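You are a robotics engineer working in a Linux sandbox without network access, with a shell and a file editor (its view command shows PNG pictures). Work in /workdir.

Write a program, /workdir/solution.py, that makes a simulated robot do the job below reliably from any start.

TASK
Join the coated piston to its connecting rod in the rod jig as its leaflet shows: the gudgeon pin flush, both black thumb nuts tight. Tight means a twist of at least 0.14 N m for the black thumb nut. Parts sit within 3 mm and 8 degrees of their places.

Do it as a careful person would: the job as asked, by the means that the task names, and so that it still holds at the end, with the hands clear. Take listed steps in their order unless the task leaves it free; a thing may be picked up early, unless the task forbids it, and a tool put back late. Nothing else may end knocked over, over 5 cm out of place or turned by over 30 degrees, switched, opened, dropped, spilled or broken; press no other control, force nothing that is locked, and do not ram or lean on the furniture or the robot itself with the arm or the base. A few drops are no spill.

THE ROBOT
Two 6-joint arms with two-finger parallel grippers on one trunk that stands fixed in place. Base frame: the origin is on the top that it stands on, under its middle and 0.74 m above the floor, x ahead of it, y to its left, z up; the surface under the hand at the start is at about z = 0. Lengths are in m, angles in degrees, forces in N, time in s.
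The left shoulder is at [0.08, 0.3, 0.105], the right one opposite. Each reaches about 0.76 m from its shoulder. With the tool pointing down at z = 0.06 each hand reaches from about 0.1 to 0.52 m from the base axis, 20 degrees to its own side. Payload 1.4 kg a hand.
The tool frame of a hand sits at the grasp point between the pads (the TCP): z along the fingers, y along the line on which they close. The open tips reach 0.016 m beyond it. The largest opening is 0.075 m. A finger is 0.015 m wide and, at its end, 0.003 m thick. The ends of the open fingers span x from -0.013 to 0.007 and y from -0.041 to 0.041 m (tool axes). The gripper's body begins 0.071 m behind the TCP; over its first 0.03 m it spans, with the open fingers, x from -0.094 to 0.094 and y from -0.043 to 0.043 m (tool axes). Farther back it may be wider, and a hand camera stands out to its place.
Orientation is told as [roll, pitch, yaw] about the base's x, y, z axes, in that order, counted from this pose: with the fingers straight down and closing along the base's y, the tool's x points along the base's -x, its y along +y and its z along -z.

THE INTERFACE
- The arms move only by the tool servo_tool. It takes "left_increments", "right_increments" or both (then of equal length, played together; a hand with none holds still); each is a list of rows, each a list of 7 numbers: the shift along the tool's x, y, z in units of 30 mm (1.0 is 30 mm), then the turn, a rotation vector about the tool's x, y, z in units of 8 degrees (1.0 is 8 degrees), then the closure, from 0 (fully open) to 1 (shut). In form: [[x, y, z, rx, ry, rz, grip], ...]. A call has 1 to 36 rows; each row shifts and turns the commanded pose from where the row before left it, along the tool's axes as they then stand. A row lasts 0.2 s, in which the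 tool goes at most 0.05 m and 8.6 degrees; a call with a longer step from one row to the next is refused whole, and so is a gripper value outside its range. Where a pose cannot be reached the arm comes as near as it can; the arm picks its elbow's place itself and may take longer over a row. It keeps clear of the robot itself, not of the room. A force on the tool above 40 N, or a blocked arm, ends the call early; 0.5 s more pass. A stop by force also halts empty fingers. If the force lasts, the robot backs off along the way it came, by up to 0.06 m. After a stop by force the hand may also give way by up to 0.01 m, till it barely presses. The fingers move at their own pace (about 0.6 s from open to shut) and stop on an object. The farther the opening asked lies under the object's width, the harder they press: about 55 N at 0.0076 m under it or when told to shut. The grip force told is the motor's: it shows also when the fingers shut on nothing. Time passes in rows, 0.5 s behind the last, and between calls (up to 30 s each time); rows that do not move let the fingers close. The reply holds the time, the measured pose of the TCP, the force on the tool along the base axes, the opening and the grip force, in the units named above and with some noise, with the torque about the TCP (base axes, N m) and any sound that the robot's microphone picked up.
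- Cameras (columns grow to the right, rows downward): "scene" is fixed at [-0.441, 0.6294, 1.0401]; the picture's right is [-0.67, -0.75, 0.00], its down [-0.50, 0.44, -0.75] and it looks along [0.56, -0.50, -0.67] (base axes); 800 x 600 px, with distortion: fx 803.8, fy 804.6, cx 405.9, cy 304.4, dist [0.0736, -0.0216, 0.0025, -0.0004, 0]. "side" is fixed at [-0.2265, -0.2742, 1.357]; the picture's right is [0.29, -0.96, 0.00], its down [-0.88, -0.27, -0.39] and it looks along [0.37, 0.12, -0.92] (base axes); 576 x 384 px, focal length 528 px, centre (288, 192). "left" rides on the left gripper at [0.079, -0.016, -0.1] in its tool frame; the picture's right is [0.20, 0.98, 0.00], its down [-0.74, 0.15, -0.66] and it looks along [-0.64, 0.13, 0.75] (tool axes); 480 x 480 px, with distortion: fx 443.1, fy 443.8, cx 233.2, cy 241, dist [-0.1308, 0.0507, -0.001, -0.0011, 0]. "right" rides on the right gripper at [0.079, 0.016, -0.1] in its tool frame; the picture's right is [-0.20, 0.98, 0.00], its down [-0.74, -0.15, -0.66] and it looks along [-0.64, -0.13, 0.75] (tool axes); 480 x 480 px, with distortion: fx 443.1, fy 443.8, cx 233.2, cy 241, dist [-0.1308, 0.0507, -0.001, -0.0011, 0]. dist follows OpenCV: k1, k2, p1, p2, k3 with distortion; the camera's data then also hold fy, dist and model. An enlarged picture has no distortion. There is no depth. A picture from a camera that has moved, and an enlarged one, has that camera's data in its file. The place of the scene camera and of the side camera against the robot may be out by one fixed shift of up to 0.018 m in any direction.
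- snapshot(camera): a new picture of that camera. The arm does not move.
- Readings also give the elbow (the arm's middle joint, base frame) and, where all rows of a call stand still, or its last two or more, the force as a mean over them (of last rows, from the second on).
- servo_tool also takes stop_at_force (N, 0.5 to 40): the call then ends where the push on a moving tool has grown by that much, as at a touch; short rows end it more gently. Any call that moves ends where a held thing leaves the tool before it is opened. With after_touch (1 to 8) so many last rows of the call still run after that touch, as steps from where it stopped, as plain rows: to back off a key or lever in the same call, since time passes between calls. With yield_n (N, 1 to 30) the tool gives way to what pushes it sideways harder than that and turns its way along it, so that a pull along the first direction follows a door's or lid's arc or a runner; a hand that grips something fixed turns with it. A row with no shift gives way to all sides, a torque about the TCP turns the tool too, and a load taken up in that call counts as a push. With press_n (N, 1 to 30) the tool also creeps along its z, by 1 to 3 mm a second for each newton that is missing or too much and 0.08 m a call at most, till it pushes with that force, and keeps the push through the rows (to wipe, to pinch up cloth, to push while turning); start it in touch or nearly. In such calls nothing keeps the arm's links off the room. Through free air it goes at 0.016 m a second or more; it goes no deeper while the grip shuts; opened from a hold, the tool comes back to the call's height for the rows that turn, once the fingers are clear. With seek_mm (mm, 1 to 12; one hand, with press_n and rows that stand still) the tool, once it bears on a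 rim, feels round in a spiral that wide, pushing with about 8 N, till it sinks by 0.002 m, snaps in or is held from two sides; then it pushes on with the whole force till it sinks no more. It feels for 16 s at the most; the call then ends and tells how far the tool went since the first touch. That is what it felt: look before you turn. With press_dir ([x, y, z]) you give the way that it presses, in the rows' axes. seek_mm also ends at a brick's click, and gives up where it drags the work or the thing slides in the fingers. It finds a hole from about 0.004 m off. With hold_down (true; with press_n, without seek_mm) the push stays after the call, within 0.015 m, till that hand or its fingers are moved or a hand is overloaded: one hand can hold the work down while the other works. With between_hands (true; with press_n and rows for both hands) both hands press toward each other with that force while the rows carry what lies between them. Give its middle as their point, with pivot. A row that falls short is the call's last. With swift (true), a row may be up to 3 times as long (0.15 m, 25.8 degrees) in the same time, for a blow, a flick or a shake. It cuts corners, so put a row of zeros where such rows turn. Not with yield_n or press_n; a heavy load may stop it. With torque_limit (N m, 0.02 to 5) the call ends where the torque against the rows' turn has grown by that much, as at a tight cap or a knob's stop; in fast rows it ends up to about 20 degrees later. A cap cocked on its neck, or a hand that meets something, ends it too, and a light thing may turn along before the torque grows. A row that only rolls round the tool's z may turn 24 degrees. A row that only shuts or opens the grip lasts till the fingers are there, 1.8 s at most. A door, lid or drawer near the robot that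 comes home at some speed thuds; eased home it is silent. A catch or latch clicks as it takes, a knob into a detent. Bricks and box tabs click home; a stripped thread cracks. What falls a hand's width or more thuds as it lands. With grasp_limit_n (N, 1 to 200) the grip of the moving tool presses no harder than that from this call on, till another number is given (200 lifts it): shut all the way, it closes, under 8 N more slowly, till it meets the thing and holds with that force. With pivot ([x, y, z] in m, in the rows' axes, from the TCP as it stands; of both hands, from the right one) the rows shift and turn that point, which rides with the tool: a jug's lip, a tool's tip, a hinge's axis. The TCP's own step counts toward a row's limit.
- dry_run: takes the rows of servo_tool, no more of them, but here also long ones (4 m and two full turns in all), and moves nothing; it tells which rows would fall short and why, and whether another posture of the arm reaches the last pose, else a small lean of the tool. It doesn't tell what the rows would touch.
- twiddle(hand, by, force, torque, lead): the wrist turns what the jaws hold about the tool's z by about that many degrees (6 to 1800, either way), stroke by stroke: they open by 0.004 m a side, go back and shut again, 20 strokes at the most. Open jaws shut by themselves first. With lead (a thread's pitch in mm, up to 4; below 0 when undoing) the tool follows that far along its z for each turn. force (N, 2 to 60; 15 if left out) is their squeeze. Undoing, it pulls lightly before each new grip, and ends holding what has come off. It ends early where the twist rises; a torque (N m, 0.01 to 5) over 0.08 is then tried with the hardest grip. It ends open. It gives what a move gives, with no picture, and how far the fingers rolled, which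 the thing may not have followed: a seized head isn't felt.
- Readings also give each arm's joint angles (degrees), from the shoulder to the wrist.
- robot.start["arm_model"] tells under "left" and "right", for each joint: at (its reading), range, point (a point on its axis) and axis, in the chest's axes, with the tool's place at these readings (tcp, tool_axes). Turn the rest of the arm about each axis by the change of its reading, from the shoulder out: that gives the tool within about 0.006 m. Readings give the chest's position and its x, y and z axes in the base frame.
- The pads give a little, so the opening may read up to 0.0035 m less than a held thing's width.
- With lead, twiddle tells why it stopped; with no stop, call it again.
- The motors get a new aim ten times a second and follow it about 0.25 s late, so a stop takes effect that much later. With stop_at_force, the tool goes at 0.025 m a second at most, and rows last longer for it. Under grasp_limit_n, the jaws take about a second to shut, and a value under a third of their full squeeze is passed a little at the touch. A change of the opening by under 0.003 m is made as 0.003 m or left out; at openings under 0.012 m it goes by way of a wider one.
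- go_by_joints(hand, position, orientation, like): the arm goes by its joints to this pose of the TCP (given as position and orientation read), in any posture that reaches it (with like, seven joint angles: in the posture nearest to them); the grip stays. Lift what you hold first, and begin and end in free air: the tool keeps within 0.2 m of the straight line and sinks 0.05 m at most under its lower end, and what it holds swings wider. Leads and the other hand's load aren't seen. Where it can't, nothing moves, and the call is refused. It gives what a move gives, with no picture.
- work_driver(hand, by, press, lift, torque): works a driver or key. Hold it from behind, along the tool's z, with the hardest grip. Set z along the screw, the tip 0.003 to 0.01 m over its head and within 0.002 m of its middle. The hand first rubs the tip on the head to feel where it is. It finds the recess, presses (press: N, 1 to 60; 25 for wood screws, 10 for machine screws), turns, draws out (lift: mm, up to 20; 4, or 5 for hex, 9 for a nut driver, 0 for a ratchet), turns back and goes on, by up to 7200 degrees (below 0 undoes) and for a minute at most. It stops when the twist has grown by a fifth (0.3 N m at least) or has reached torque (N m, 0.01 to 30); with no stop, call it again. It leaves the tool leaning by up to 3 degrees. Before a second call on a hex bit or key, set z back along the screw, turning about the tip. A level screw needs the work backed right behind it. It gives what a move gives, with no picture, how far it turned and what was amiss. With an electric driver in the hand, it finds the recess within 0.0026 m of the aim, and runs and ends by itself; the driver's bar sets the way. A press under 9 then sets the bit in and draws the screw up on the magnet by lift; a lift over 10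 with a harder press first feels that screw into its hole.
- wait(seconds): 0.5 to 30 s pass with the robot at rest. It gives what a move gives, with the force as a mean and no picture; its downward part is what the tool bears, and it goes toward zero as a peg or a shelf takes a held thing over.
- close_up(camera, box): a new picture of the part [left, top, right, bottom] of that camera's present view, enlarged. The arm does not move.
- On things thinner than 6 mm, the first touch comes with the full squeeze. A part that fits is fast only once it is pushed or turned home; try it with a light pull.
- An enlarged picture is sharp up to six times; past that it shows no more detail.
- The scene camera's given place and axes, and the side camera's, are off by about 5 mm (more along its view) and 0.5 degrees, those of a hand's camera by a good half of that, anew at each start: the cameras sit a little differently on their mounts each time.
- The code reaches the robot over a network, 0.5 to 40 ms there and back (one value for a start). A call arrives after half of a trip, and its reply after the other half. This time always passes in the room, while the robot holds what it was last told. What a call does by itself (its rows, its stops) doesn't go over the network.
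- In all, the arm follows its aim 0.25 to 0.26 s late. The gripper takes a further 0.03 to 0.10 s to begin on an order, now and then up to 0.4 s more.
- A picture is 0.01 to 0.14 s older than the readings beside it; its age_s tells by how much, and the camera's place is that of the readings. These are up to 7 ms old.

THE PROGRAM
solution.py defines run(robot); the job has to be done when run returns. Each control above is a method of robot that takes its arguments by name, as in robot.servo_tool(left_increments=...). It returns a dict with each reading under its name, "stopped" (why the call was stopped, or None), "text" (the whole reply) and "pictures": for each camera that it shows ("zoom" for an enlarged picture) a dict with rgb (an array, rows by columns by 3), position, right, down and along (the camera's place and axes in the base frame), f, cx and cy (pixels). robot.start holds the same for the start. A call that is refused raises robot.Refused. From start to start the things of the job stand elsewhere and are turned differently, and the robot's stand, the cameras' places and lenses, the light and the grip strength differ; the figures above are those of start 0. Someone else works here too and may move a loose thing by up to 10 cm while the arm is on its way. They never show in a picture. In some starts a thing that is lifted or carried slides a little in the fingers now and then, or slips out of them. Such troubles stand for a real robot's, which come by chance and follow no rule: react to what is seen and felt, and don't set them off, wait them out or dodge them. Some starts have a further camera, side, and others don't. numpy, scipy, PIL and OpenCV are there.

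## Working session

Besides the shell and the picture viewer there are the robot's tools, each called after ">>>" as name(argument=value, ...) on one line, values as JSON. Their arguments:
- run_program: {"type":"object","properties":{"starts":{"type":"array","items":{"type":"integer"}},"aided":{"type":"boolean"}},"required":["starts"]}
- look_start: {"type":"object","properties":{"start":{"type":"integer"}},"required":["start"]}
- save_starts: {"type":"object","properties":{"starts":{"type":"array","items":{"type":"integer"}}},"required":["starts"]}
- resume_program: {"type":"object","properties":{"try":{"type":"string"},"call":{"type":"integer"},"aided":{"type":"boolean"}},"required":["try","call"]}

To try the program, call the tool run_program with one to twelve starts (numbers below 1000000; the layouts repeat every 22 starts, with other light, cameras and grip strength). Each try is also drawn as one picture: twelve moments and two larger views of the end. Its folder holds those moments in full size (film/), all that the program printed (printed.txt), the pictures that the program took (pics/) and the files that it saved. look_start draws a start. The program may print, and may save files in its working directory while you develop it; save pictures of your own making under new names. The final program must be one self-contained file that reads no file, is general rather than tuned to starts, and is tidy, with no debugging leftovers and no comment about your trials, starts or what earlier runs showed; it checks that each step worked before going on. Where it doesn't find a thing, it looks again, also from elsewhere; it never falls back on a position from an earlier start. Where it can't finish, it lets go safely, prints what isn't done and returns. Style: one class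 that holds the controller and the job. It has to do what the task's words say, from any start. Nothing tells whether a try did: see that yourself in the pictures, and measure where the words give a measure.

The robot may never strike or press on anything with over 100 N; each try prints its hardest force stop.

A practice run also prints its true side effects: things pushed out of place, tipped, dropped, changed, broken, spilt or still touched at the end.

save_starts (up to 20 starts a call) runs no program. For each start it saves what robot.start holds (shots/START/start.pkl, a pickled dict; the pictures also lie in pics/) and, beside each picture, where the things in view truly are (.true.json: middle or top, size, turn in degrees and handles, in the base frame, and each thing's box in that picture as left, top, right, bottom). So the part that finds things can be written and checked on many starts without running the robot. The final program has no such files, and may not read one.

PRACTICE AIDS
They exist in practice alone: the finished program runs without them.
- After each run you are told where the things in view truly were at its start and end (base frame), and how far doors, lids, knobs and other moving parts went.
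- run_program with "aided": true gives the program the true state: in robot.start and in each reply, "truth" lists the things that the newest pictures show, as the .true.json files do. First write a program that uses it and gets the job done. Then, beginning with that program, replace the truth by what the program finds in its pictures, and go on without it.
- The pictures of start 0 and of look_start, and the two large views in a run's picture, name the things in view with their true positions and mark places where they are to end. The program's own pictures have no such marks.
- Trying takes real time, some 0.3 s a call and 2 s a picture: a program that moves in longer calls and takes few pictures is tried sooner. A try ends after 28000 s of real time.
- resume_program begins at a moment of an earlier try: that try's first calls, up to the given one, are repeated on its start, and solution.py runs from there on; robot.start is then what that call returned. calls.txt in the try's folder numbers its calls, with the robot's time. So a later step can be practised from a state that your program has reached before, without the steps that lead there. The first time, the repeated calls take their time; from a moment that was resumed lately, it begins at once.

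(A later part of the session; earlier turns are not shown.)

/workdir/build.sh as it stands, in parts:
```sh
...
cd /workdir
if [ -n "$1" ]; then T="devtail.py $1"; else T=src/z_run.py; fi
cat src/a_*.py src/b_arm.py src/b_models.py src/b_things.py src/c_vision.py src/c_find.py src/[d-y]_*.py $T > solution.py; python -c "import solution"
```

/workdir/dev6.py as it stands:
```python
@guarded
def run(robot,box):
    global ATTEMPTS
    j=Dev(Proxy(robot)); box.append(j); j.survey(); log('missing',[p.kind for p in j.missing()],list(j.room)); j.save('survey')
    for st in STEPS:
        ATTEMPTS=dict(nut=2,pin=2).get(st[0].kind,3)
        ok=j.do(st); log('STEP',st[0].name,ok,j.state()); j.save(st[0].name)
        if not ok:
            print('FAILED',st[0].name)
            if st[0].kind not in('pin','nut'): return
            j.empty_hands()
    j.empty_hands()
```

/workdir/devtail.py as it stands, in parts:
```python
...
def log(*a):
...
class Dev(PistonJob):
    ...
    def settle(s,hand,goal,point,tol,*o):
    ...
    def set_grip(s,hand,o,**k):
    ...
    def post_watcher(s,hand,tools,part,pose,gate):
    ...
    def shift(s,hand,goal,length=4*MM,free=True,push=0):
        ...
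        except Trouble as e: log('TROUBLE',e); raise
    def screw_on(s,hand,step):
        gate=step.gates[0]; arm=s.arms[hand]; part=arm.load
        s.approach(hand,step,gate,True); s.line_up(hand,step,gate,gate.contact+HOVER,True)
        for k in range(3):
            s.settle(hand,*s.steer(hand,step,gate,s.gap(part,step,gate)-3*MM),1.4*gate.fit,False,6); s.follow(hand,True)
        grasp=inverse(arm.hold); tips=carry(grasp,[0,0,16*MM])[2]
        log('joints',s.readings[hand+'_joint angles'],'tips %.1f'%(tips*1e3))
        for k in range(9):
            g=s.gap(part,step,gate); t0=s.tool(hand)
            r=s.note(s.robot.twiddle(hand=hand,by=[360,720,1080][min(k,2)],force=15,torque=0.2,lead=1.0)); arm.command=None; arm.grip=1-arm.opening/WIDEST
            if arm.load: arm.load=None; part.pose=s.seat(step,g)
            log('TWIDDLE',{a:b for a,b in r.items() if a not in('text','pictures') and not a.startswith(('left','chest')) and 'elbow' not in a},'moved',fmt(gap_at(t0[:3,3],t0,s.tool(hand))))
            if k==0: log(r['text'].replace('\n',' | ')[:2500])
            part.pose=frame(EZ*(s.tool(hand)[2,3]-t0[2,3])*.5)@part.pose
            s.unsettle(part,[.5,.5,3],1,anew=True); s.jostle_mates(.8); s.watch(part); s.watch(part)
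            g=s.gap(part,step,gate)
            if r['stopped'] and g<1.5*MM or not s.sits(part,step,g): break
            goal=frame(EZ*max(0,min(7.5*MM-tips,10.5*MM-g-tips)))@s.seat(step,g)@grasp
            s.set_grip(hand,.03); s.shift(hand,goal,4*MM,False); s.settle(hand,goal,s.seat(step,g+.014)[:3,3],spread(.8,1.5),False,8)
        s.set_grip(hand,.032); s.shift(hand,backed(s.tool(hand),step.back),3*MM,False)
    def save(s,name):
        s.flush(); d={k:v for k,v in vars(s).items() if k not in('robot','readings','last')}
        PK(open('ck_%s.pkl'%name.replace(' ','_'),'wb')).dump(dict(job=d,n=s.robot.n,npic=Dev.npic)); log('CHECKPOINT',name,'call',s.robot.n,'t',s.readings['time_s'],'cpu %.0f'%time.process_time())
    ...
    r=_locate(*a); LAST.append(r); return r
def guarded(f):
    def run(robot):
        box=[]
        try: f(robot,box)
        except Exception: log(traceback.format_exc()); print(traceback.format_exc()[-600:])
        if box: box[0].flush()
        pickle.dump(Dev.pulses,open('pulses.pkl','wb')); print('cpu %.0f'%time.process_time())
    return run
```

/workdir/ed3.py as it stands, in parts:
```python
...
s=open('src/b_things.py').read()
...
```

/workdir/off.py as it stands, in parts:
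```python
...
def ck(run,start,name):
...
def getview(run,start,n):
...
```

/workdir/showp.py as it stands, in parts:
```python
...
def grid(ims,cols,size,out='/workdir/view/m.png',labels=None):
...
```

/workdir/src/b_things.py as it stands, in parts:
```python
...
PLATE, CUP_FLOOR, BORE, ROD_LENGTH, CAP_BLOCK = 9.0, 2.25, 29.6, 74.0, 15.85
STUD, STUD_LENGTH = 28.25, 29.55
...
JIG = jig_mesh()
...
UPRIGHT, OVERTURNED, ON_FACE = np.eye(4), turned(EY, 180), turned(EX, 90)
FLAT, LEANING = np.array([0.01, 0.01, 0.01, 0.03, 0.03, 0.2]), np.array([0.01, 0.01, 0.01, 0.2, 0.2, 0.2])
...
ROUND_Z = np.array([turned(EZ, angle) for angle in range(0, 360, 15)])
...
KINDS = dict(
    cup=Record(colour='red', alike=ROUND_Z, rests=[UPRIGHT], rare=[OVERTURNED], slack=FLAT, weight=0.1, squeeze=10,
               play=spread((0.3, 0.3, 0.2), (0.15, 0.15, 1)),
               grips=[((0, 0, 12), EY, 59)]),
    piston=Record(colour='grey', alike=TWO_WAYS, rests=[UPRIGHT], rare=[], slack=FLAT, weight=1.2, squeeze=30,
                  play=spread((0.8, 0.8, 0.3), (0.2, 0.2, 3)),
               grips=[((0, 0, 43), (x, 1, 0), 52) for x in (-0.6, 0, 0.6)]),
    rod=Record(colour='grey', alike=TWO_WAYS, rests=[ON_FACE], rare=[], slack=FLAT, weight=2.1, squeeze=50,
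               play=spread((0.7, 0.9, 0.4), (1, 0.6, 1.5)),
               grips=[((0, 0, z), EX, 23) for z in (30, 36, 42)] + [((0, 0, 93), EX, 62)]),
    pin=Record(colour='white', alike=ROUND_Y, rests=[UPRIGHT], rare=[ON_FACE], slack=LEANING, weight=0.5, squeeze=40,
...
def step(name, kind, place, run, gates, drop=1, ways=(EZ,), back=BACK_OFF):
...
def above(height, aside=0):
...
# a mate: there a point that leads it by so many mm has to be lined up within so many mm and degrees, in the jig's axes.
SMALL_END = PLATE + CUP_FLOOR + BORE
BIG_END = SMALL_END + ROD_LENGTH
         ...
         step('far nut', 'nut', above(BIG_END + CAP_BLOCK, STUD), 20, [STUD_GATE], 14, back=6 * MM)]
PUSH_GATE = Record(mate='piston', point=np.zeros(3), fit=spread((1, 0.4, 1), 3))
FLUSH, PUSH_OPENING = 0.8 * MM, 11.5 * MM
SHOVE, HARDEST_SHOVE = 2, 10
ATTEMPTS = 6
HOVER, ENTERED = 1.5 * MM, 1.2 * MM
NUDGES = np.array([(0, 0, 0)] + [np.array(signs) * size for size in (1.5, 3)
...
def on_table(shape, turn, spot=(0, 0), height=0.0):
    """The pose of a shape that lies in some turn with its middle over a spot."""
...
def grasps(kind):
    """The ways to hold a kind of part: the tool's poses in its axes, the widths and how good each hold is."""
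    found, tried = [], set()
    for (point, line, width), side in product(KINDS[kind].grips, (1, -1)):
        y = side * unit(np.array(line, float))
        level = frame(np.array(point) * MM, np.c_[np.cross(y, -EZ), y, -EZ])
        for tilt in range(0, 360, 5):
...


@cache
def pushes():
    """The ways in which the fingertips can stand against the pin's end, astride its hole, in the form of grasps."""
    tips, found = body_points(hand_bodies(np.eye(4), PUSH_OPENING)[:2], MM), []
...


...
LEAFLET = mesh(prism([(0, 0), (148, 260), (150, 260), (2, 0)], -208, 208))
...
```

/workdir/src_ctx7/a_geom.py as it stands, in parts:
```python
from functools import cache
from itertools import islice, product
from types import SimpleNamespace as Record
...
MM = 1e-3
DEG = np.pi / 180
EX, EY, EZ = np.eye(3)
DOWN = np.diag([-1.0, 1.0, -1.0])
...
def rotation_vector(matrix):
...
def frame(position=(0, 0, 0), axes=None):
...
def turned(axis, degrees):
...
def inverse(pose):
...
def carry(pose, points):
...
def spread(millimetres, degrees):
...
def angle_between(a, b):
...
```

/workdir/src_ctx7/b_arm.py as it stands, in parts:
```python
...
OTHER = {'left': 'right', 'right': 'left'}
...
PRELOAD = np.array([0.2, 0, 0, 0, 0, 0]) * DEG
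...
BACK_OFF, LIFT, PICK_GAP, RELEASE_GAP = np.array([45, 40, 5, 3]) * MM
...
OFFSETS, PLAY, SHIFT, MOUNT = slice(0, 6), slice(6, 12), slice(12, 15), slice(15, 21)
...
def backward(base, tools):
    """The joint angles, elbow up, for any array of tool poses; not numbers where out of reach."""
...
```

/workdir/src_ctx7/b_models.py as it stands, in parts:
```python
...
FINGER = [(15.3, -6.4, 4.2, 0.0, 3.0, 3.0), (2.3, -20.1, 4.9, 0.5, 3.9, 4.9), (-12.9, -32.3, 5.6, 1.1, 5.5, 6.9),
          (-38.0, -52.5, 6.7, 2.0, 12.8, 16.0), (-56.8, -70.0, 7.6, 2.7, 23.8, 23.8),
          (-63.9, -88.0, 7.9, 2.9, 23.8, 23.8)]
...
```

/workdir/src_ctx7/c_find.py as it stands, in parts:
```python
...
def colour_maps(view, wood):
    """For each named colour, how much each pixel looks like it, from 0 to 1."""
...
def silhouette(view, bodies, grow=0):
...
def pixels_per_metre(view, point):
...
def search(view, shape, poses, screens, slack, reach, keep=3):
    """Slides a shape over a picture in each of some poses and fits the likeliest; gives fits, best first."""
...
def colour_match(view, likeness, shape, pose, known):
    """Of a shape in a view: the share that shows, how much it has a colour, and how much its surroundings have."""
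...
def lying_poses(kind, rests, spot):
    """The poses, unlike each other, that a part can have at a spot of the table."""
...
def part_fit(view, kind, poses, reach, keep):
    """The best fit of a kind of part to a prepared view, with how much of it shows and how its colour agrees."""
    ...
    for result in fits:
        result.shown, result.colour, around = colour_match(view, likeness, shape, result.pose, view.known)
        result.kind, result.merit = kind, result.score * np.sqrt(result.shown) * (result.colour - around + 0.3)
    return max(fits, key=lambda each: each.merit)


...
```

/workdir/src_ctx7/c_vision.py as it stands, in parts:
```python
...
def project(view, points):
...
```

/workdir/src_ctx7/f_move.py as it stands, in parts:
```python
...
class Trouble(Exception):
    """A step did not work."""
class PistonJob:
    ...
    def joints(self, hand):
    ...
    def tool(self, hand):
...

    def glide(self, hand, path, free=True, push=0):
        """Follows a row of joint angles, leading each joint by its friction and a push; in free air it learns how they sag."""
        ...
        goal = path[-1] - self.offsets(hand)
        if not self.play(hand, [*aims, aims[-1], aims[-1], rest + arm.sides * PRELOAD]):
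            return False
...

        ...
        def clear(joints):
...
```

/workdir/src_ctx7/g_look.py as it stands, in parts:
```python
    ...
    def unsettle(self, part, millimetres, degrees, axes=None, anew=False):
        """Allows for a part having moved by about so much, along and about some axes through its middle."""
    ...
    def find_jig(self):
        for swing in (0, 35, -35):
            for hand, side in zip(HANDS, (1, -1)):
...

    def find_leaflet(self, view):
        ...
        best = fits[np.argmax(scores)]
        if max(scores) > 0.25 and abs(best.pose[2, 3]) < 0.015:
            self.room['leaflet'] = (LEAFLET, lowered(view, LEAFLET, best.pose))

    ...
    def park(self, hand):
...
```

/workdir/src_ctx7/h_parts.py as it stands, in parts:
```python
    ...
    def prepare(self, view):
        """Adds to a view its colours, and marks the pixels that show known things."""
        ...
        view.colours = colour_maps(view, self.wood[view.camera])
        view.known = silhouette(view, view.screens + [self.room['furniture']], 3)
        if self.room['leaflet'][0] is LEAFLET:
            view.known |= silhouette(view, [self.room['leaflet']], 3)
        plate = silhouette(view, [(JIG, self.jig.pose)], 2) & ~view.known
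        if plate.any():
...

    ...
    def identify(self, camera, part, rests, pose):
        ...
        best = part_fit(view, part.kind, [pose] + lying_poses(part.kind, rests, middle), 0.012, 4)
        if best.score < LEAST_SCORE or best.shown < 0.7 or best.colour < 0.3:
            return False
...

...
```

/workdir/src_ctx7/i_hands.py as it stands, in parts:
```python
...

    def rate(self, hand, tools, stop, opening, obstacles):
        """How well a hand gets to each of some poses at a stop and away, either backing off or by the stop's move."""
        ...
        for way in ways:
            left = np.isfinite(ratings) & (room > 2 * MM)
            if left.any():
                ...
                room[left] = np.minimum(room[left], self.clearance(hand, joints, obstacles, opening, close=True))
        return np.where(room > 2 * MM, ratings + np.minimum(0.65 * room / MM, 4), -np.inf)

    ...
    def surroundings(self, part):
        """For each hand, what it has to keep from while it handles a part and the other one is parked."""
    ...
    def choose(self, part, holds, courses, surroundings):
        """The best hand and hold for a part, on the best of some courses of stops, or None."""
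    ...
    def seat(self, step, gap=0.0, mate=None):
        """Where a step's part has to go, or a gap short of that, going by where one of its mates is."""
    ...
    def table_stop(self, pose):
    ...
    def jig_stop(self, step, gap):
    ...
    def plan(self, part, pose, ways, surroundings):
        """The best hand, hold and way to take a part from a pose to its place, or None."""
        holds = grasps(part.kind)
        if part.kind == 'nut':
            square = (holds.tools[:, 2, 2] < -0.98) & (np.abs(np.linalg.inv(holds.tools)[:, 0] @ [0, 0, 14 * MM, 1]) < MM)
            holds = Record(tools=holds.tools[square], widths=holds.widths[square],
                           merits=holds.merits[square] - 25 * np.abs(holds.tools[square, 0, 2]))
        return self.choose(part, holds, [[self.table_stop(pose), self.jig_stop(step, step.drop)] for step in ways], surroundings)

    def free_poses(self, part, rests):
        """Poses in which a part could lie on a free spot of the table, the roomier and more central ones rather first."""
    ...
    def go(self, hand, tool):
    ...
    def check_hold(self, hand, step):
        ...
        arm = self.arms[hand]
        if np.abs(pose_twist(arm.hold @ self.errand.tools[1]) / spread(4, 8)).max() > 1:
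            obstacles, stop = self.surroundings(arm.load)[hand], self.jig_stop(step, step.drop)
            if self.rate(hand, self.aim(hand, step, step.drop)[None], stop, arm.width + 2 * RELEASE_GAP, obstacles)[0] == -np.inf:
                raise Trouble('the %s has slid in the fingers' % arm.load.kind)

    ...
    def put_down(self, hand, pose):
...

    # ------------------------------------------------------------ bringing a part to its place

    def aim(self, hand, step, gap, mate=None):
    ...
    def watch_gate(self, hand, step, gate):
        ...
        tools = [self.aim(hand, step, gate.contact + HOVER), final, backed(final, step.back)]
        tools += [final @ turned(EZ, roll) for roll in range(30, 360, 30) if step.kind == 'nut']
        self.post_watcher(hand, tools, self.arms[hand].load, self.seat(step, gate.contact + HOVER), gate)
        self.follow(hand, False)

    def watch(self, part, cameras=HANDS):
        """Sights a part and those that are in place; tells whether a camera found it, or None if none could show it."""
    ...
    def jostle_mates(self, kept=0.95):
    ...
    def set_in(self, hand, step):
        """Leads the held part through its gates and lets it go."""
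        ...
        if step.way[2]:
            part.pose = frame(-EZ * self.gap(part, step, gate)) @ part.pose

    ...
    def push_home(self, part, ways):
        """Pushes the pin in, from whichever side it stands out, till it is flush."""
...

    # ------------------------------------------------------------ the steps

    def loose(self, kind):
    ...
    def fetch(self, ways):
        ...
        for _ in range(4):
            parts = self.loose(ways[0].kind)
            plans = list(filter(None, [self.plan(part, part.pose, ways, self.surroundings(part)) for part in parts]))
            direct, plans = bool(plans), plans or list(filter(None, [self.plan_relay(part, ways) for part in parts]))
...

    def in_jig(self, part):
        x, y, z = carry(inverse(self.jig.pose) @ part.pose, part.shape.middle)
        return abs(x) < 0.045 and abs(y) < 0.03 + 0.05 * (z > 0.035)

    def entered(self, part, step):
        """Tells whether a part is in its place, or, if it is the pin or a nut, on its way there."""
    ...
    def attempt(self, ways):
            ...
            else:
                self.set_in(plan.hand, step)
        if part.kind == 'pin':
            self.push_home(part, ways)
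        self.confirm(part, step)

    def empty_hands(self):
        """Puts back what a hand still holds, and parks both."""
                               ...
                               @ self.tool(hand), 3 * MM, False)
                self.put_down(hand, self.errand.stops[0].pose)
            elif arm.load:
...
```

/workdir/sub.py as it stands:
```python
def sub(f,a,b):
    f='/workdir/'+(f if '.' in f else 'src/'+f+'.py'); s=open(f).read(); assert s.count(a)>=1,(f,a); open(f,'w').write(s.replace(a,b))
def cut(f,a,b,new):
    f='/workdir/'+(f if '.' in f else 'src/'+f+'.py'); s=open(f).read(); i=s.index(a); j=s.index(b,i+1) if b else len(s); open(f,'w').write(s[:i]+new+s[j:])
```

View /workdir/view/m.png

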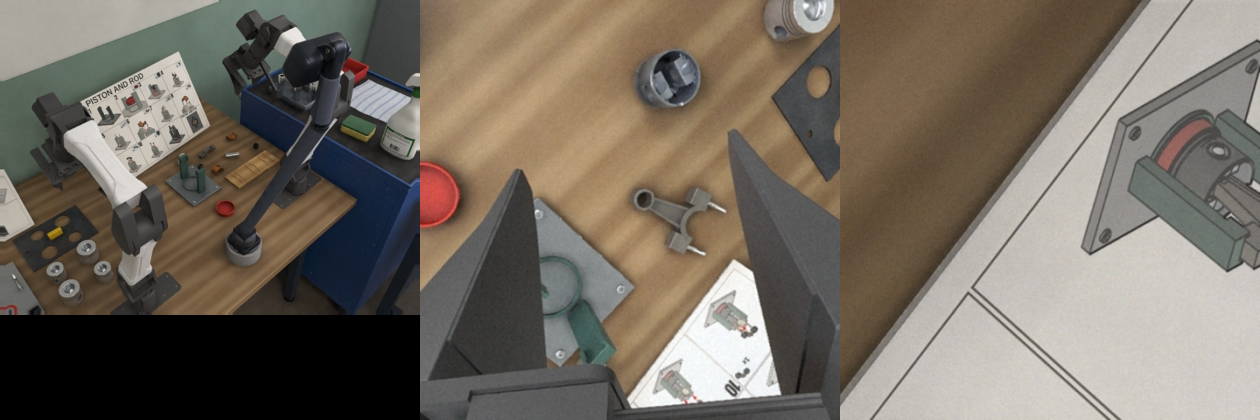

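```bash
cd /workdir; cat > t58.py <<'EOF'
from off import *
for d in sorted(glob.glob('/workdir/runs/02[45]_start*')+glob.glob('/workdir/runs/01[3-6]_start*')):
    run,start=map(int,re.findall(r'\d+',d)) if (re:=__import__('re')) else 0
    try: j=ck(run,start,'survey'); view=getview(run,start,1)
    except Exception as e: continue
    poses = [j.jig.pose @ frame((0.2, y, 0)) @ turned(EZ, yaw) for y in (-0.1, 0, 0.1) for yaw in range(-8, 9, 2)]
    white = colour_maps(view, j.wood[view.camera])['white']; covered = silhouette(view, view.screens, 4)
    fits = search(view, LEAFLET, poses, [], FLAT * [1, 1, 0.1, 0.2, 0.2, 1], 0.06, 6)
    matches = [colour_match(view, white, LEAFLET, each.pose, covered) for each in fits]
    scores = [each.score * np.sqrt(shown) * (inside - around) for each, (shown, inside, around) in zip(fits, matches)]
    k=np.argmax(scores); L=inverse(j.jig.pose)@fits[k].pose
    print(run,start,view.camera,j.room['leaflet'][0] is LEAFLET,'%.2f %.2f'%(scores[k],fits[k].score),np.array(matches[k]),L[:3,3]*1e3,'%.1f'%(rotation_vector(L)[2]/DEG))
EOF
python t58.py; sed -n 5,33p src/c_find.py
```

```text
14 0 scene True 0.51 0.88 [0.93 0.94 0.34] [ 192.22 -107.11    6.4 ] -0.5
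14 1 scene True 0.55 0.82 [0.81 0.91 0.16] [182.24  59.43   0.53] 2.5
14 3 scene True 0.30 0.83 [0.33 0.88 0.25] [198.93   8.21   9.34] 0.2
14 4 scene True 0.44 0.84 [0.62 0.89 0.23] [200.03  15.03  -3.81] 0.4
24 0 scene True 0.51 0.88 [0.93 0.94 0.34] [ 192.06 -106.93    6.38] -0.5
24 1 scene True 0.55 0.82 [0.81 0.91 0.16] [182.28  59.63   0.53] 2.5
24 3 scene True 0.30 0.83 [0.33 0.88 0.25] [198.92   8.68   9.33] 0.2
24 4 scene True 0.44 0.84 [0.62 0.89 0.23] [200.11  14.9   -3.82] 0.4
24 5 scene True 0.59 0.85 [0.94 0.91 0.2 ] [158.2  -77.3    1.78] -1.6
24 6 scene False 0.45 0.76 [0.96 0.94 0.33] [168.66 -43.34  19.43] 7.2
25 0 scene True 0.51 0.88 [0.93 0.94 0.34] [ 192.57 -106.52    6.38] -0.4
25 1 scene True 0.55 0.82 [0.81 0.91 0.16] [182.31  59.75   0.53] 2.6
25 3 scene True 0.30 0.83 [0.32 0.88 0.25] [198.84   8.56   9.35] 0.2
25 4 scene True 0.44 0.84 [0.62 0.89 0.23] [200.09  14.93  -3.82] 0.4
25 5 scene True 0.59 0.85 [0.94 0.91 0.2 ] [158.2  -77.3    1.78] -1.6
25 6 scene False 0.45 0.76 [0.96 0.94 0.33] [168.66 -43.34  19.43] 7.2
25 7 scene True 0.33 0.81 [0.39 0.91 0.26] [197.24  14.94  -9.09] -0.4
25 9 scene False 0.23 0.78 [0.17 0.94 0.22] [178.24  83.7    0.6 ] 1.9
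def ramp(values, low, high):
    return np.clip((values - low) / (high - low), 0, 1)


def hues(view):
    """Red and blue against green, and brightness, all as logs."""
    tones = np.log(cv2.GaussianBlur(view.rgb.astype(np.float32), (0, 0), 1.0) + 8)
    return np.stack([tones[..., 0] - tones[..., 1], tones[..., 2] - tones[..., 1], tones.mean(2)], axis=2)


def wood_hue(view):
    """The hue of the table: the commonest warm one in a picture."""
    found = hues(view)[::3, ::3].reshape(-1, 3)
    warmth = found[:, 0] - found[:, 1]
    found = found[(warmth > 0.28) & (warmth < 0.9)]
    return np.median(found, axis=0) if len(found) > 500 else np.array([0.2, -0.3, 4.6])


def colour_maps(view, wood):
    """For each named colour, how much each pixel looks like it, from 0 to 1."""
    red, blue, light = np.moveaxis(hues(view) - wood, 2, 0).astype(np.float32)
    green = ramp(-red, 0.33, 0.45) * ramp(-blue, -0.6, -0.45)
    coolness = (0.9 * blue - 1.2 * red) * ramp(-blue, -0.75, -0.6) * (1 - green)
    grey = ramp(coolness, 0.14, 0.28)
    return dict(green=green, grey=grey, white=grey * ramp(light, -0.15, 0.3),
                black=ramp(-light, 0.15, 0.5) * ramp(coolness, 0.05, 0.16),
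                red=ramp(red, 0.35, 0.6) * ramp(blue, -0.05, 0.1), copper=ramp(red, 0.1, 0.25) * ramp(-blue, 0, 0.12))
```

```bash
cd /workdir; python off.py -p 25 3 480 3:157,158,159
```

```text
(no output)
```

View /workdir/view/m.png

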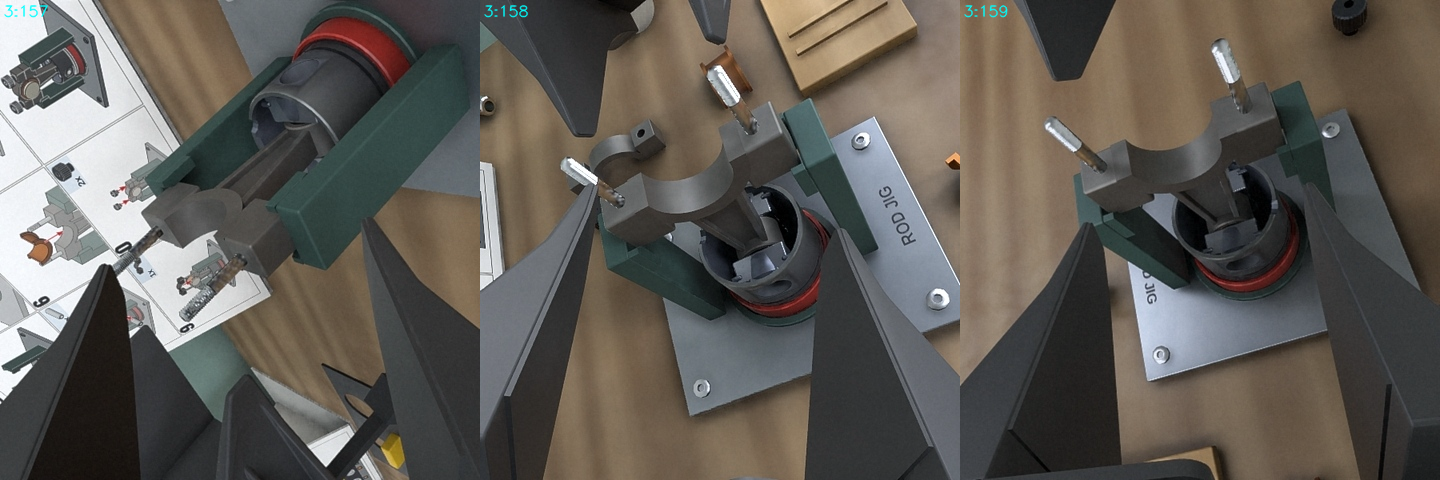

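```bash
cd /workdir; grep -A3 "STEP piston" runs/025_start3/log.txt | cut -c1-100; sed -n 160,170p runs/025_start5/log.txt | cut -c1-140; cat > t59.py <<'EOF'
from off import *
ims=[]
def crop(run,st,n,pt,half=.022):
    v=getview(run,st,n); J=[T for sh,T in v.things if sh is JIG][0]; P=carry(J,np.array(pt)*MM); c=project(v,P); h=pixels_per_metre(v,P)*half
    M=np.array([[h/160,0,c[0]-h],[0,h/160,c[1]-h]]); im=cv2.warpAffine(v.rgb,M,(320,320),flags=cv2.INTER_CUBIC|cv2.WARP_INVERSE_MAP); return (255*(im/255)**.6).astype(np.uint8)
for n in (158,159): ims+=[crop(25,3,n,(36,0,100)),crop(25,3,n,(-36,0,100)),crop(25,3,n,(0,0,55),.033)]
ims+=[crop(25,3,157,(36,0,100)),crop(25,3,143,(36,0,100))]
grid(ims,4,320)
EOF
python t59.py
```

```text
STEP piston True 
     cup         [ 0.12  0.56  0.26 | 0.02  0.00 -0.00]
     piston      [ 0.19  0.66 -0.47 |-0.13 -0.04  0.40]
CHECKPOINT piston call 244 t 361.4 cpu 40
  #125 l [-0.11  0.37  2.04 |-0.39 -0.69  0.29]  jig 71/592 1.5 rod 62/510 0.1
  #126 r [-0.10  0.36  2.17 |-0.37 -0.71  0.31]  jig 64/605 0.0 cup 72/57 0.3 pis 61/271 1.6 rod 58/410 0.6
  grip left 67.6 -> 67.2 0.0
  #127 l [-0.35 -0.55 -0.91 |-0.47 -1.18  0.13]  jig 72/330 4.2 rod 64/362 1.4
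  #128 r [-0.40 -0.09 -1.13 |-0.02 -1.00  0.17]  jig 64/604 0.1 cup 75/47 0.3 pis 63/281 0.3 rod 54/425 0.8
  #129 l [-0.43 -0.48 -0.94 |-0.17 -0.97  0.23]  jig 70/352 0.2 rod 65/361 1.3
  #130 r [-0.47 -0.16 -1.05 |-0.05 -0.95  0.19]  jig 64/601 0.0 cup 71/48 0.3 pis 62/278 0.3 rod 54/422 0.4
STEP rod True 
     cup         [-0.09  0.20  0.30 |-0.05  0.02  0.16]
     piston      [-0.48 -0.18 -0.23 |-0.17  0.03 -0.08]
     rod         [ 0.40 -0.20 -1.05 |-0.05 -0.95  0.19]
```

View /workdir/view/m.png

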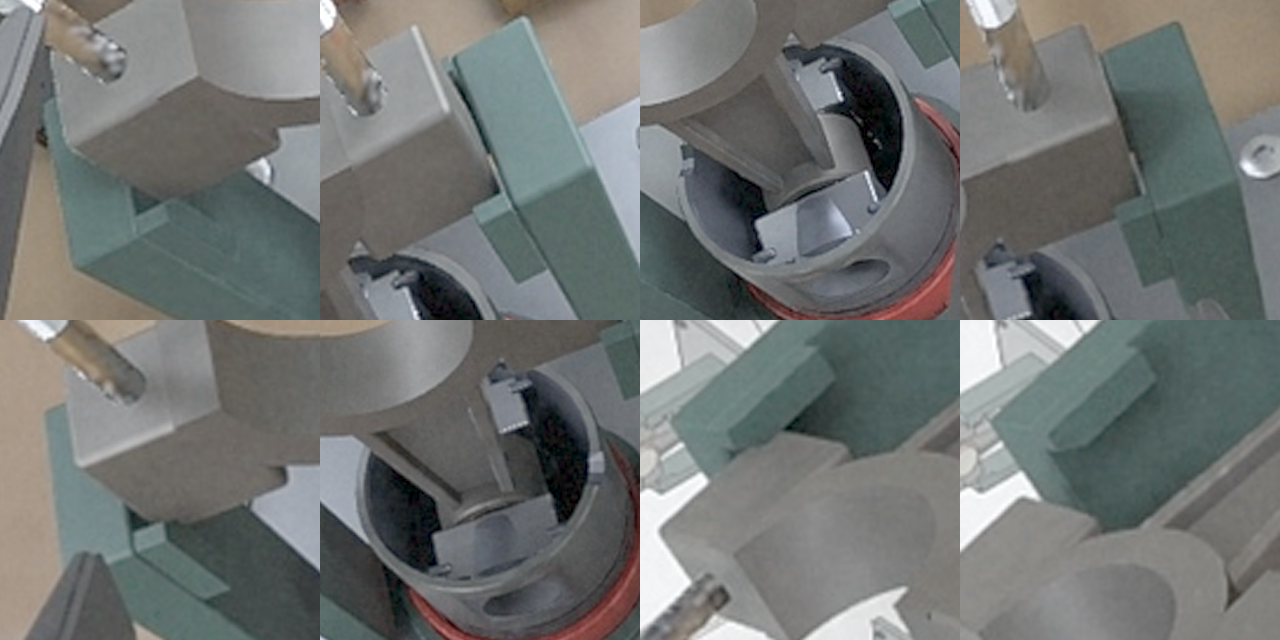

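```bash
cd /workdir; sed -n 30,42p runs/025_start7/log.txt | cut -c1-140; ls runs/025_start7/v | tail -3; cat > t60.py <<'EOF'
from off import *
j=ck(25,7,'survey'); cup=j.parts[0]; P=cup.pose; cup.pose=None
for n in sorted(glob.glob('runs/025_start7/v/*.pkl'))[-8:]:
    v=getview(25,7,int(n[-7:-4])); v.screens=[(sh,T) for sh,T in v.screens if len(sh.points)<60]; j.prepare(v)
    if v.focal[0]<800: continue
    for name,r in (('up',UPRIGHT),('over',OVERTURNED)):
        b=part_fit(v,'cup',lying_poses('cup',[r],P[:3,3]),.012,4); print(n[-7:],name,'score %.2f count %d merit %.2f'%(b.score,b.count,b.merit))
EOF
python t60.py
```

```text
  #53 l [ 0.73  0.45  8.11 |-0.08 -0.03 -0.01]  jig 64/809 0.1 cup 66/250 0.5
 watcher True az 80 el 17 d 294
  #54 r [ 0.86  0.45  8.17 |-0.06 -0.02  0.03]  jig 71/497 0.0 cup 68/150 0.1
  #55 l [ 0.92  0.50  8.23 | 0.15 -0.05  0.32]  jig 66/933 2.6 cup 72/244 2.5
TROUBLE the cup has slid in the fingers
REGROUP cup
  #56 r [-12.64 113.82 21.94 |-0.45  0.05  0.43]  jig 59/156 10.9 cup 71/471 1.8
  settle False 8 4.6 -> [ 1.02  0.65 -1.46 |-1.15  0.86  0.05] F [-2.9, -5.5, -1.5]
  grip right 65.2 -> 65.8 0.1
  #57 r   jig 53/175 2.3 cup 70/523 3.1
regrouped; missing []
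TROUBLE no way was found to take the cup
REGROUP cup
057.pkl
058.pkl
059.pkl
053.pkl up score 0.00 count 0 merit 0.00
053.pkl over score 0.00 count 0 merit 0.00
055.pkl up score 0.32 count 59 merit 0.03
055.pkl over score 0.19 count 31 merit 0.01
059.pkl up score 0.74 count 440 merit 0.82
059.pkl over score 0.75 count 238 merit 0.84
```

```bash
cd /workdir; python - <<'EOF'
from sub import *
f='b_things'
cut(f,"SMALL_END = PLATE","PUSH_GATE = ",'''CUP_SEAT = PLATE + 0.4
SMALL_END = CUP_SEAT + CUP_FLOOR + BORE
BIG_END = SMALL_END + ROD_LENGTH
STUD_GATE = gate('rod', STUD_LENGTH - CAP_BLOCK, 0, (0.4, 0.4, 0.8), (2, 2, 6))
STEPS = [step('cup', 'cup', above(CUP_SEAT), 102, [gate('jig', 2.75, 0, (0.4, 0.4, 0.8), (0.8, 0.8, 6))], 0.3),
         step('piston', 'piston', above(CUP_SEAT + CUP_FLOOR), 100, [gate('cup', 11.6, 0, (0.5, 0.5, 0.8), 0.9)]),
         step('rod', 'rod', above(SMALL_END), 50,
              [gate('piston', 22.9, 11, (1.2, 0.4, 0.8), 1.1), gate('jig', 10.4, -52, (0.4, 0.7, 0.8), 0.8),
               gate('piston', 3.3, 11, (1.5, 0.35, 0.8), (1.2, 1.5, 3))]),
         step('gudgeon pin', 'pin', above(SMALL_END), 65, [gate('piston', 48.6, 24.5, (0.6, 1, 0.6), (0.9, 6, 0.9))], 20, (EY, -EY)),
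         step('lower shell', 'shell', above(BIG_END - 0.5), 56, [gate('rod', 10.9, 10, (1, 0.3, 0.8), (1, 1.5, 0.7))]),
         step('journal', 'spool', above(BIG_END - 1), 52, [gate('lower shell', 8.9, 0, (1, 0.35, 0.8), (0.9, 6, 0.9))]),
         step('upper shell', 'shell', above(BIG_END - 0.4) @ OVERTURNED, 38,
              [gate('journal', 8, 0, (1, 0.35, 0.8), (1, 1.5, 0.9))], 4),
         step('cap', 'cap', above(BIG_END), 42, [gate('rod', STUD_LENGTH, 0, (0.35, 0.35, 0.8), (0.8, 0.6, 0.5))], 4),
         step('near nut', 'nut', above(BIG_END + CAP_BLOCK, -STUD), 19, [STUD_GATE], 7, back=6 * MM),
         step('far nut', 'nut', above(BIG_END + CAP_BLOCK, STUD), 19, [STUD_GATE], 7, back=6 * MM)]
''')
sub(f,"ATTEMPTS = 6\n","NUT_OPENING, THREAD_START, STROKES, TIGHT = 30 * MM, 5 * MM, 40, 0.2\nATTEMPTS = 6\n")
sub(f,"grips=[((0, 0, z), EX, 23) for z in (30, 36, 42)] + [((0, 0, 93), EX, 62)]","grips=[((0, 0, z), EX, 23) for z in (30, 36, 42)] + [((0, 0, 92), EX, 62)]")
sub(f,"grips=[((0, 0, 43), (x, 1, 0), 52)","grips=[((0, 0, 42), (x, 1, 0), 52)")
sub(f,'''@cache
def pushes():''','''def nut_grasp(tilt):
    """The tool's pose in a nut's axes, with the fingers on all of its knurl and tilted about the line between them."""
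    return frame((0, 0, 14 * MM), DOWN) @ turned(EY, tilt) @ frame((2 * MM, 0, (6 - FINGER[0][0]) * MM))


@cache
def pushes():''')
sub(f,'''    found, tried = [], set()
''','''    found, tried = [(nut_grasp(tilt), 20 * MM, 6 - abs(tilt) / 10) for tilt in range(-25, 26, 5) if upright], set()
''') if 0 else None
f='c_find'
sub(f,'''        result.shown, result.colour, around = colour_match(view, likeness, shape, result.pose, view.known)
        result.kind, result.merit = kind, result.score * np.sqrt(result.shown) * (result.colour - around + 0.3)
''','''        result.shown, result.colour, result.around = colour_match(view, likeness, shape, result.pose, view.known)
        usual = max(((rest @ KINDS[kind].alike)[:, 2, :3] @ result.pose[2, :3]).max() for rest in KINDS[kind].rests) > 0.8
        result.merit = result.score * np.sqrt(result.shown) * (result.colour - result.around + 0.3) * (0.8 + 0.2 * usual)
''')
f='g_look'
sub(f,"if max(scores) > 0.25 and abs(best.pose[2, 3]) < 0.015:","if max(scores) > 0.2 and abs(best.pose[2, 3]) < 0.03:")
sub(f,"for swing in (0, 35, -35):","for swing in (25, 0, -35):")
f='h_parts'
sub(f,'''        view.known = silhouette(view, view.screens + [self.room['furniture']], 3)
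        if self.room['leaflet'][0] is LEAFLET:
            view.known |= silhouette(view, [self.room['leaflet']], 3)
''','''        view.known = silhouette(view, view.screens + [self.room['furniture'], self.room['leaflet']], 3)
''')
sub(f,"or best.colour < 0.3:","or best.colour < max(0.3, best.around + 0.25):")
f='f_move'
sub(f,"def glide(self, hand, path, free=True, push=0):","def glide(self, hand, path, free=True, push=0, **options):")
sub(f,"rest + arm.sides * PRELOAD]):","rest + arm.sides * PRELOAD], **options):")
f='i_hands'
sub(f,"def rate(self, hand, tools, stop, opening, obstacles):","def rate(self, hand, tools, stop, opening, obstacles, least=2 * MM):")
sub(f,"left = np.isfinite(ratings) & (room > 2 * MM)","left = np.isfinite(ratings) & (room > least)")
sub(f,"return np.where(room > 2 * MM, ratings","return np.where(room > least, ratings")
sub(f,"/ spread(4, 8)).max() > 1:","/ spread(5, 10)).max() > 1:")
sub(f,"arm.width + 2 * RELEASE_GAP, obstacles)[0] == -np.inf:","arm.width + 2 * RELEASE_GAP, obstacles, MM)[0] == -np.inf:")
cut(f,"        holds = grasps(part.kind)\n        if part.kind == 'nut':","        return self.choose(part, holds, [[self.table_stop(pose), self.jig","        holds = NUT_GRASPS if part.kind == 'nut' else grasps(part.kind)\n")
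sub('b_things','''@cache
def pushes():''','''NUT_TILTS = np.arange(-25, 26, 5)
NUT_GRASPS = Record(tools=np.array([nut_grasp(tilt) for tilt in NUT_TILTS]), widths=np.full(len(NUT_TILTS), 20 * MM),
                    merits=6 - np.abs(NUT_TILTS) / 10)


@cache
def pushes():''')
sub(f,'''    # ------------------------------------------------------------ bringing a part to its place
''','''    def lay_down(self, hand):
        """Puts the held part back where it lay, or else on any free spot that its hold allows."""
        arm, part, home = self.arms[hand], self.arms[hand].load, self.errand.stops[0].pose
        kind, obstacles = KINDS[part.kind], self.surroundings(part)[hand]
        spots = [islice(self.free_poses(part, rests), 60) for rests in (kind.rests, kind.rare + [frame(axes=part.pose[:3, :3])])]
        for pose in chain([home] * int(not self.in_jig(part, home)), *spots):
            poses = pose @ kind.alike
            ratings = self.rate(hand, poses @ inverse(arm.hold), self.table_stop(pose), arm.width + 2 * RELEASE_GAP, obstacles, MM)
            if np.isfinite(ratings).any():
                return self.put_down(hand, poses[np.argmax(ratings)])
        raise Trouble('no spot was found for the %s' % part.kind)

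    # ------------------------------------------------------------ bringing a part to its place
''')
sub(f,"self.put_down(hand, self.errand.stops[0].pose)","self.lay_down(hand)")
sub(f,'''    def in_jig(self, part):
        x, y, z = carry(inverse(self.jig.pose) @ part.pose, part.shape.middle)''','''    def in_jig(self, part, pose=None):
        x, y, z = carry(inverse(self.jig.pose) @ (part.pose if pose is None else pose), part.shape.middle)''')
sub(f,'''            part.pose = frame(-EZ * self.gap(part, step, gate)) @ part.pose''','''            part.pose = frame(EZ * (THREAD_START * (part.kind == 'nut') - self.gap(part, step, gate))) @ part.pose''')
sub(f,'''        tools += [final @ turned(EZ, roll) for roll in range(30, 360, 30) if step.kind == 'nut']\n''','')
sub(f,'''    # ------------------------------------------------------------ the steps
''','''    # ------------------------------------------------------------ the nuts

    def plan_stroke(self, part, step):
        """The hand with the longest stroke for a nut on its stud, and the tool's poses along it in the axes of the nut's seat."""
        options, rolls = [], np.array([turned(EZ, -angle) for angle in range(0, 360, 6)])
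        for hand, obstacles in self.surroundings(part).items():
            for grasp, merit in zip(NUT_GRASPS.tools, NUT_GRASPS.merits):
                stop = Record(move=EZ * (THREAD_START + 3 * MM), back=0)
                free = np.isfinite(self.rate(hand, self.seat(step) @ rolls @ grasp, stop, NUT_OPENING, obstacles, MM))
                for first in np.flatnonzero(free & ~np.roll(free, 1)):
                    count = np.argmin(np.roll(free, -first))
                    options.append((count + 4 * merit, hand, np.roll(rolls, -first, axis=0)[1:count - 1] @ grasp))
        options = [option for option in options if len(option[2]) > 5]
        if not options:
            raise Trouble('the %s cannot be turned' % step.name)
        return max(options, key=lambda option: option[0])[1:]

    def turn_nut(self, hand, part, tools):
        """Takes a nut, turns it through the tool's poses and lets go; tells whether it got tight on the way."""
        arm = self.arms[hand]
        self.set_grip(hand, 0, grasp_limit_n=KINDS['nut'].squeeze)
        if abs(arm.opening - 19 * MM) > 3 * MM:
            raise Trouble('the nut is not between the fingers')
        done = self.glide(hand, backward(arm.base, tools[1:]), False, torque_limit=TIGHT)
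        stopped = self.readings['stopped']
        self.set_grip(hand, NUT_OPENING)
        return not done and 'torque' in str(stopped)

    def screw_down(self, part, step):
        """Turns a nut down its stud, stroke by stroke, till it is seated and tight."""
        hand, stroke = self.plan_stroke(part, step)
        arm, gate, lifted = self.arms[hand], step.gates[0], frame(EZ * 3 * MM)
        tools = self.seat(step, self.gap(part, step, gate)) @ stroke
        self.park(OTHER[hand])
        self.set_grip(hand, NUT_OPENING)
        self.go(hand, lifted @ tools[np.argmax(np.abs(tools[:, :3, 1] @ self.jig.pose[:3, 1]))])
        self.post_watcher(hand, tools[::3], part, part.pose, gate)
        for _ in range(STROKES):
            here = np.argmax(tools[:, :3, 0] @ self.tool(hand)[:3, 0])
            self.glide(hand, backward(arm.base, np.r_[lifted @ tools[here:0:-1], tools[:1]]))
            self.jostle_mates()
            self.unsettle(part, [0.3, 0.3, 0.6], 0.5)
            self.watch(part)
            gap = self.gap(part, step, gate)
            if not self.entered(part, step):
                break
            tools = self.seat(step, gap) @ stroke
            self.settle(hand, tools[0], carry(self.seat(step, gap), part.shape.middle), spread(1.2, 1.5), False, 8)
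            if self.turn_nut(hand, part, tools) and gap < 1.5 * MM:
                return self.shift(hand, lifted @ self.tool(hand), 3 * MM, False)
        raise Trouble('the %s did not get tight' % step.name)

    # ------------------------------------------------------------ the steps
''')
sub(f,'''            if part.kind == 'nut':
                self.screw_on(plan.hand, step)
            else:
                self.set_in(plan.hand, step)
        if part.kind == 'pin':
            self.push_home(part, ways)
''','''            self.set_in(plan.hand, step)
        if part.kind == 'pin':
            self.push_home(part, ways)
        if part.kind == 'nut':
            self.screw_down(part, step)
''')
sub(f,'''            parts = self.loose(ways[0].kind)
            plans''','''            parts = [part for part in self.loose(ways[0].kind) if part.kind != 'nut' or not self.in_jig(part) or part.pose[2, 3] < 0.1]
            plans''')
sub('a_geom',"import islice","import chain, islice")
cut('devtail.py',"    def screw_on(s","    def save(s",'''    def plan_stroke(s,part,step):
        h,t=super().plan_stroke(part,step); s.step=step; s.gate=step.gates[0]; log('STROKE PLAN',h,len(t)*6,'tilt %.0f'%angle_between(t[0,:3,2],-EZ),'q',backward(s.arms[h].base,s.seat(step)@t[[0,len(t)//2,-1]]).ravel()/DEG); return h,t
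    def turn_nut(s,hand,part,tools):
        r=super().turn_nut(hand,part,tools); log('TURN',r); return r
    def glide(s,hand,path,free=True,push=0,**o):
        r=super().glide(hand,path,free,push,**o)
        if o: R=s.readings; log('  stroke',r,R['stopped'],'q',R[hand+'_joint angles'],'lag',(path[-1]-s.joints(hand))/DEG,'F',R[hand+'_force'],'M',R[hand+'_moment'],'w',R[hand+'_grip_width'],[l for l in R['text'].split('\\n') if 'sound' in l.lower() or 'heard' in l.lower()])
        return r
    def identify(s,camera,part,rests,pose):
        FITS.clear(); r=super().identify(camera,part,rests,pose); b=FITS[0]
        log('  ident',part.kind,r,'#%d'%Dev.npic,'score %.2f shown %.2f colour %.2f around %.2f'%(b.score,b.shown,b.colour,b.around),b.pose[:3,3]*1e3); return r
''')
sub('devtail.py',"def guarded(f):","FITS=[]; _part_fit=part_fit\ndef part_fit(*a):\n    r=_part_fit(*a); FITS.append(r); return r\ndef guarded(f):")
EOF
head -12 src/a_geom.py; ./build.sh dev6.py; cat > t61.py <<'EOF'
from off import *
j=ck(25,5,'cap'); nut=j.loose('nut')[0]
J0=j.jig.pose.copy()
for p in j.placed.values():
    if p is not j.jig: p.pose=J0@p.place
for xy in ((.27,-.04),(.35,-.04),(.27,-.26),(.35,-.26),(.35,-.15)):
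    D=frame((*xy,0))@inverse(frame(j.jig.pose[:3,3]))
    for p in [j.jig,*j.parts]: p.pose=D@p.pose
    j.room={k:(a,D@b) for k,(a,b) in j.room.items()}
    for st in STEPS[-2:]:
        t=time.time()
        try: j.plan_stroke(nut,st[0])
        except Trouble as e: print(e)
        pl=j.plan(nut,on_table(nut.shape,UPRIGHT,(.25,-.35)),st,j.surroundings(nut)); print(xy,st[0].name,pl and (pl.hand,round(pl.rating,1),angle_between(pl.tools[1][:3,2],-EZ).round()),'%.1fs'%(time.time()-t))
EOF
python t61.py
```

```text
from functools import cache
from itertools import chain, islice, product
from types import SimpleNamespace as Record

import cv2
import numpy as np
from scipy.linalg import block_diag
from scipy.ndimage import maximum_filter
from scipy.sparse.csgraph import dijkstra
from scipy.spatial import ConvexHull, cKDTree
from scipy.spatial.transform import Rotation

STROKE PLAN right 234 tilt 0 q [  63.79    5.27    2.49   82.23   -0.   -104.59   56.     17.87  -12.76   84.89    0.      1.61   48.79    4.71    3.11   82.18    0.    108.41]
(0.27, -0.04) near nut ('right', np.float64(16.9), np.float64(15.0)) 0.9s
STROKE PLAN right 186 tilt 5 q [ 52.81  16.42 -11.55  84.74   4.99 -85.55  48.39  21.17 -17.86  81.69  -0.     0.01  43.97  16.42 -11.55  84.74  -4.99  85.57]
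(0.27, -0.04) far nut ('right', np.float64(16.9), np.float64(15.0)) 0.4s
STROKE PLAN right 156 tilt 10 q [ 47.21  19.99 -16.65  83.74   9.57 -72.93  45.45  19.65 -15.95  76.32  -0.53   3.02  43.88  19.99 -16.66  83.8   -9.58  73.26]
(0.35, -0.04) near nut None 0.4s
STROKE PLAN right 144 tilt 25 q [ 34.85  25.22 -23.13  80.38  23.91 -71.93  40.15  13.78  -6.21  57.48  -1.59   3.42  44.79  25.49 -23.54  80.91 -24.02  72.89]
(0.35, -0.04) far nut None 0.3s
STROKE PLAN right 168 tilt 0 q [ 24.58 -17.89  22.99  84.9   -0.   -65.8   10.88 -11.63  18.42  83.22   0.     4.5   -1.1  -18.65  23.5   85.15   0.    70.52]
(0.27, -0.26) near nut ('right', np.float64(17.3), np.float64(5.0)) 0.3s
STROKE PLAN right 234 tilt 0 q [  19.43  -11.18   18.06   83.12   -0.   -100.95    8.72    0.41    7.61   81.98    0.      2.34   -0.89  -12.03   18.73   83.3     0.    106.73]
(0.27, -0.26) far nut ('right', np.float64(18.0), np.float64(15.0)) 0.3s
STROKE PLAN right 234 tilt 0 q [  17.49   -6.39   14.04   82.35   -0.   -102.89    7.96    5.48    2.26   82.25    0.      1.58   -0.89   -6.95   14.54   82.42    0.    106.73]
(0.35, -0.26) near nut ('right', np.float64(17.8), np.float64(15.0)) 0.4s
STROKE PLAN right 234 tilt 0 q [  14.27    5.44    2.31   82.25   -0.   -106.11    6.75   18.3   -13.33   85.03    0.      0.36   -0.65    5.31    2.45   82.23    0.    106.97]
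(0.35, -0.26) far nut ('right', np.float64(17.8), np.float64(15.0)) 0.4s
STROKE PLAN right 234 tilt 0 q [  38.16    1.18    6.83   81.99   -0.   -106.22   30.22   13.78   -7.49   83.71   -0.     -0.17   22.21    1.24    6.77   81.99    0.    105.83]
(0.35, -0.15) near nut None 0.4s
STROKE PLAN right 186 tilt 5 q [ 29.91  16.   -11.    84.52   4.98 -84.45  25.39  20.63 -17.11  81.48  -0.09   1.01  21.02  15.82 -10.77  84.66  -4.99  86.62]
(0.35, -0.15) far nut None 0.4s
```

```bash
cd /workdir; cat > t61.py <<'EOF'
from off import *
j=ck(25,5,'cap'); nut=j.loose('nut')[0]
J0=j.jig.pose.copy()
for p in j.placed.values():
    if p is not j.jig: p.pose=J0@p.place
for xy in ((.27,-.04),(.35,-.04),(.37,-.02),(.35,-.15)):
    D=frame((*xy,0))@inverse(frame(j.jig.pose[:3,3]))
    for p in [j.jig,*j.parts]: p.pose=D@p.pose
    j.room={k:(a,D@b) for k,(a,b) in j.room.items()}
    for st in STEPS[-2:]:
        S=j.surroundings(nut); stop=j.jig_stop(st[0],st[0].drop)
        print(xy,st[0].name,[ '%.0f'%j.rate('right',stop.pose@ROUND_Z@g,stop,.026,S['right']).max() for g in NUT_GRASPS.tools])
EOF
python t61.py; python - <<'EOF'
import sys; sys.path.insert(0,'/workdir')
from off import *
for d in sorted(glob.glob('/workdir/runs/02[5]_start*')):
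    j=ck(25,int(d.split('start')[1]),'survey'); print(d[-2:],j.jig.pose[:2,3]*1e3,rotation_vector(j.jig.pose)[2]/DEG,j.arms['right'].errors[OFFSETS]/DEG,j.arms['right'].errors[SHIFT]*1e3)
EOF
```

```text
(0.27, -0.04) near nut ['7', '7', '7', '6', '5', '5', '5', '5', '6', '6', '6']
(0.27, -0.04) far nut ['7', '7', '7', '6', '4', '-inf', '5', '5', '6', '6', '6']
(0.35, -0.04) near nut ['7', '7', '7', '5', '-inf', '-inf', '5', '5', '6', '6', '7']
(0.35, -0.04) far nut ['7', '7', '6', '4', '-inf', '-inf', '-inf', '4', '5', '5', '6']
(0.37, -0.02) near nut ['7', '7', '6', '5', '-inf', '-inf', '-inf', '5', '6', '6', '6']
(0.37, -0.02) far nut ['7', '7', '5', '-inf', '-inf', '-inf', '-inf', '-inf', '4', '5', '5']
(0.35, -0.15) near nut ['7', '7', '7', '6', '5', '5', '5', '5', '6', '6', '6']
(0.35, -0.15) far nut ['7', '7', '7', '6', '4', '-inf', '5', '5', '6', '6', '6']
t0 [338.22 -96.6 ] 0.32363655589207224 [ 0.78 -0.26  0.01  2.17 -1.02  0.57] [ 1.54 11.42  0.39]
t1 [280.96 -63.35] -0.13951850110795 [ 0.49 -0.23 -0.35  1.37 -1.68 -1.5 ] [-12.96   0.44   0.06]
t3 [ 329.3  -116.29] 0.5178152315088366 [ 0.72  0.03 -0.34  2.29 -0.96 -0.62] [-8.18 -6.69  0.74]
t4 [285.03 -48.37] -0.5114264681627919 [-0.47 -0.23 -0.1  -0.87 -0.   -0.42] [-18.17  15.44   1.34]
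t5 [ 352.83 -205.68] 0.3806041312747057 [ 0.69 -0.69  0.    1.04 -1.62  1.68] [11.31  3.41  0.96]
t6 [304.38 -88.31] -0.30667537355319596 [-0.39 -0.21 -0.71 -1.69 -0.4  -2.22] [ -3.49 -23.21   1.32]
t7 [280.08 -55.47] 0.16720789025901958 [-0.   -0.07  0.12  3.48  0.25 -1.39] [-1.3   6.25 -0.29]
t9 [326.81 -98.3 ] 0.37267881907003 [ 1.43 -0.31 -0.28 -1.69 -3.94 -1.38] [-26.61  14.58   2.34]
```

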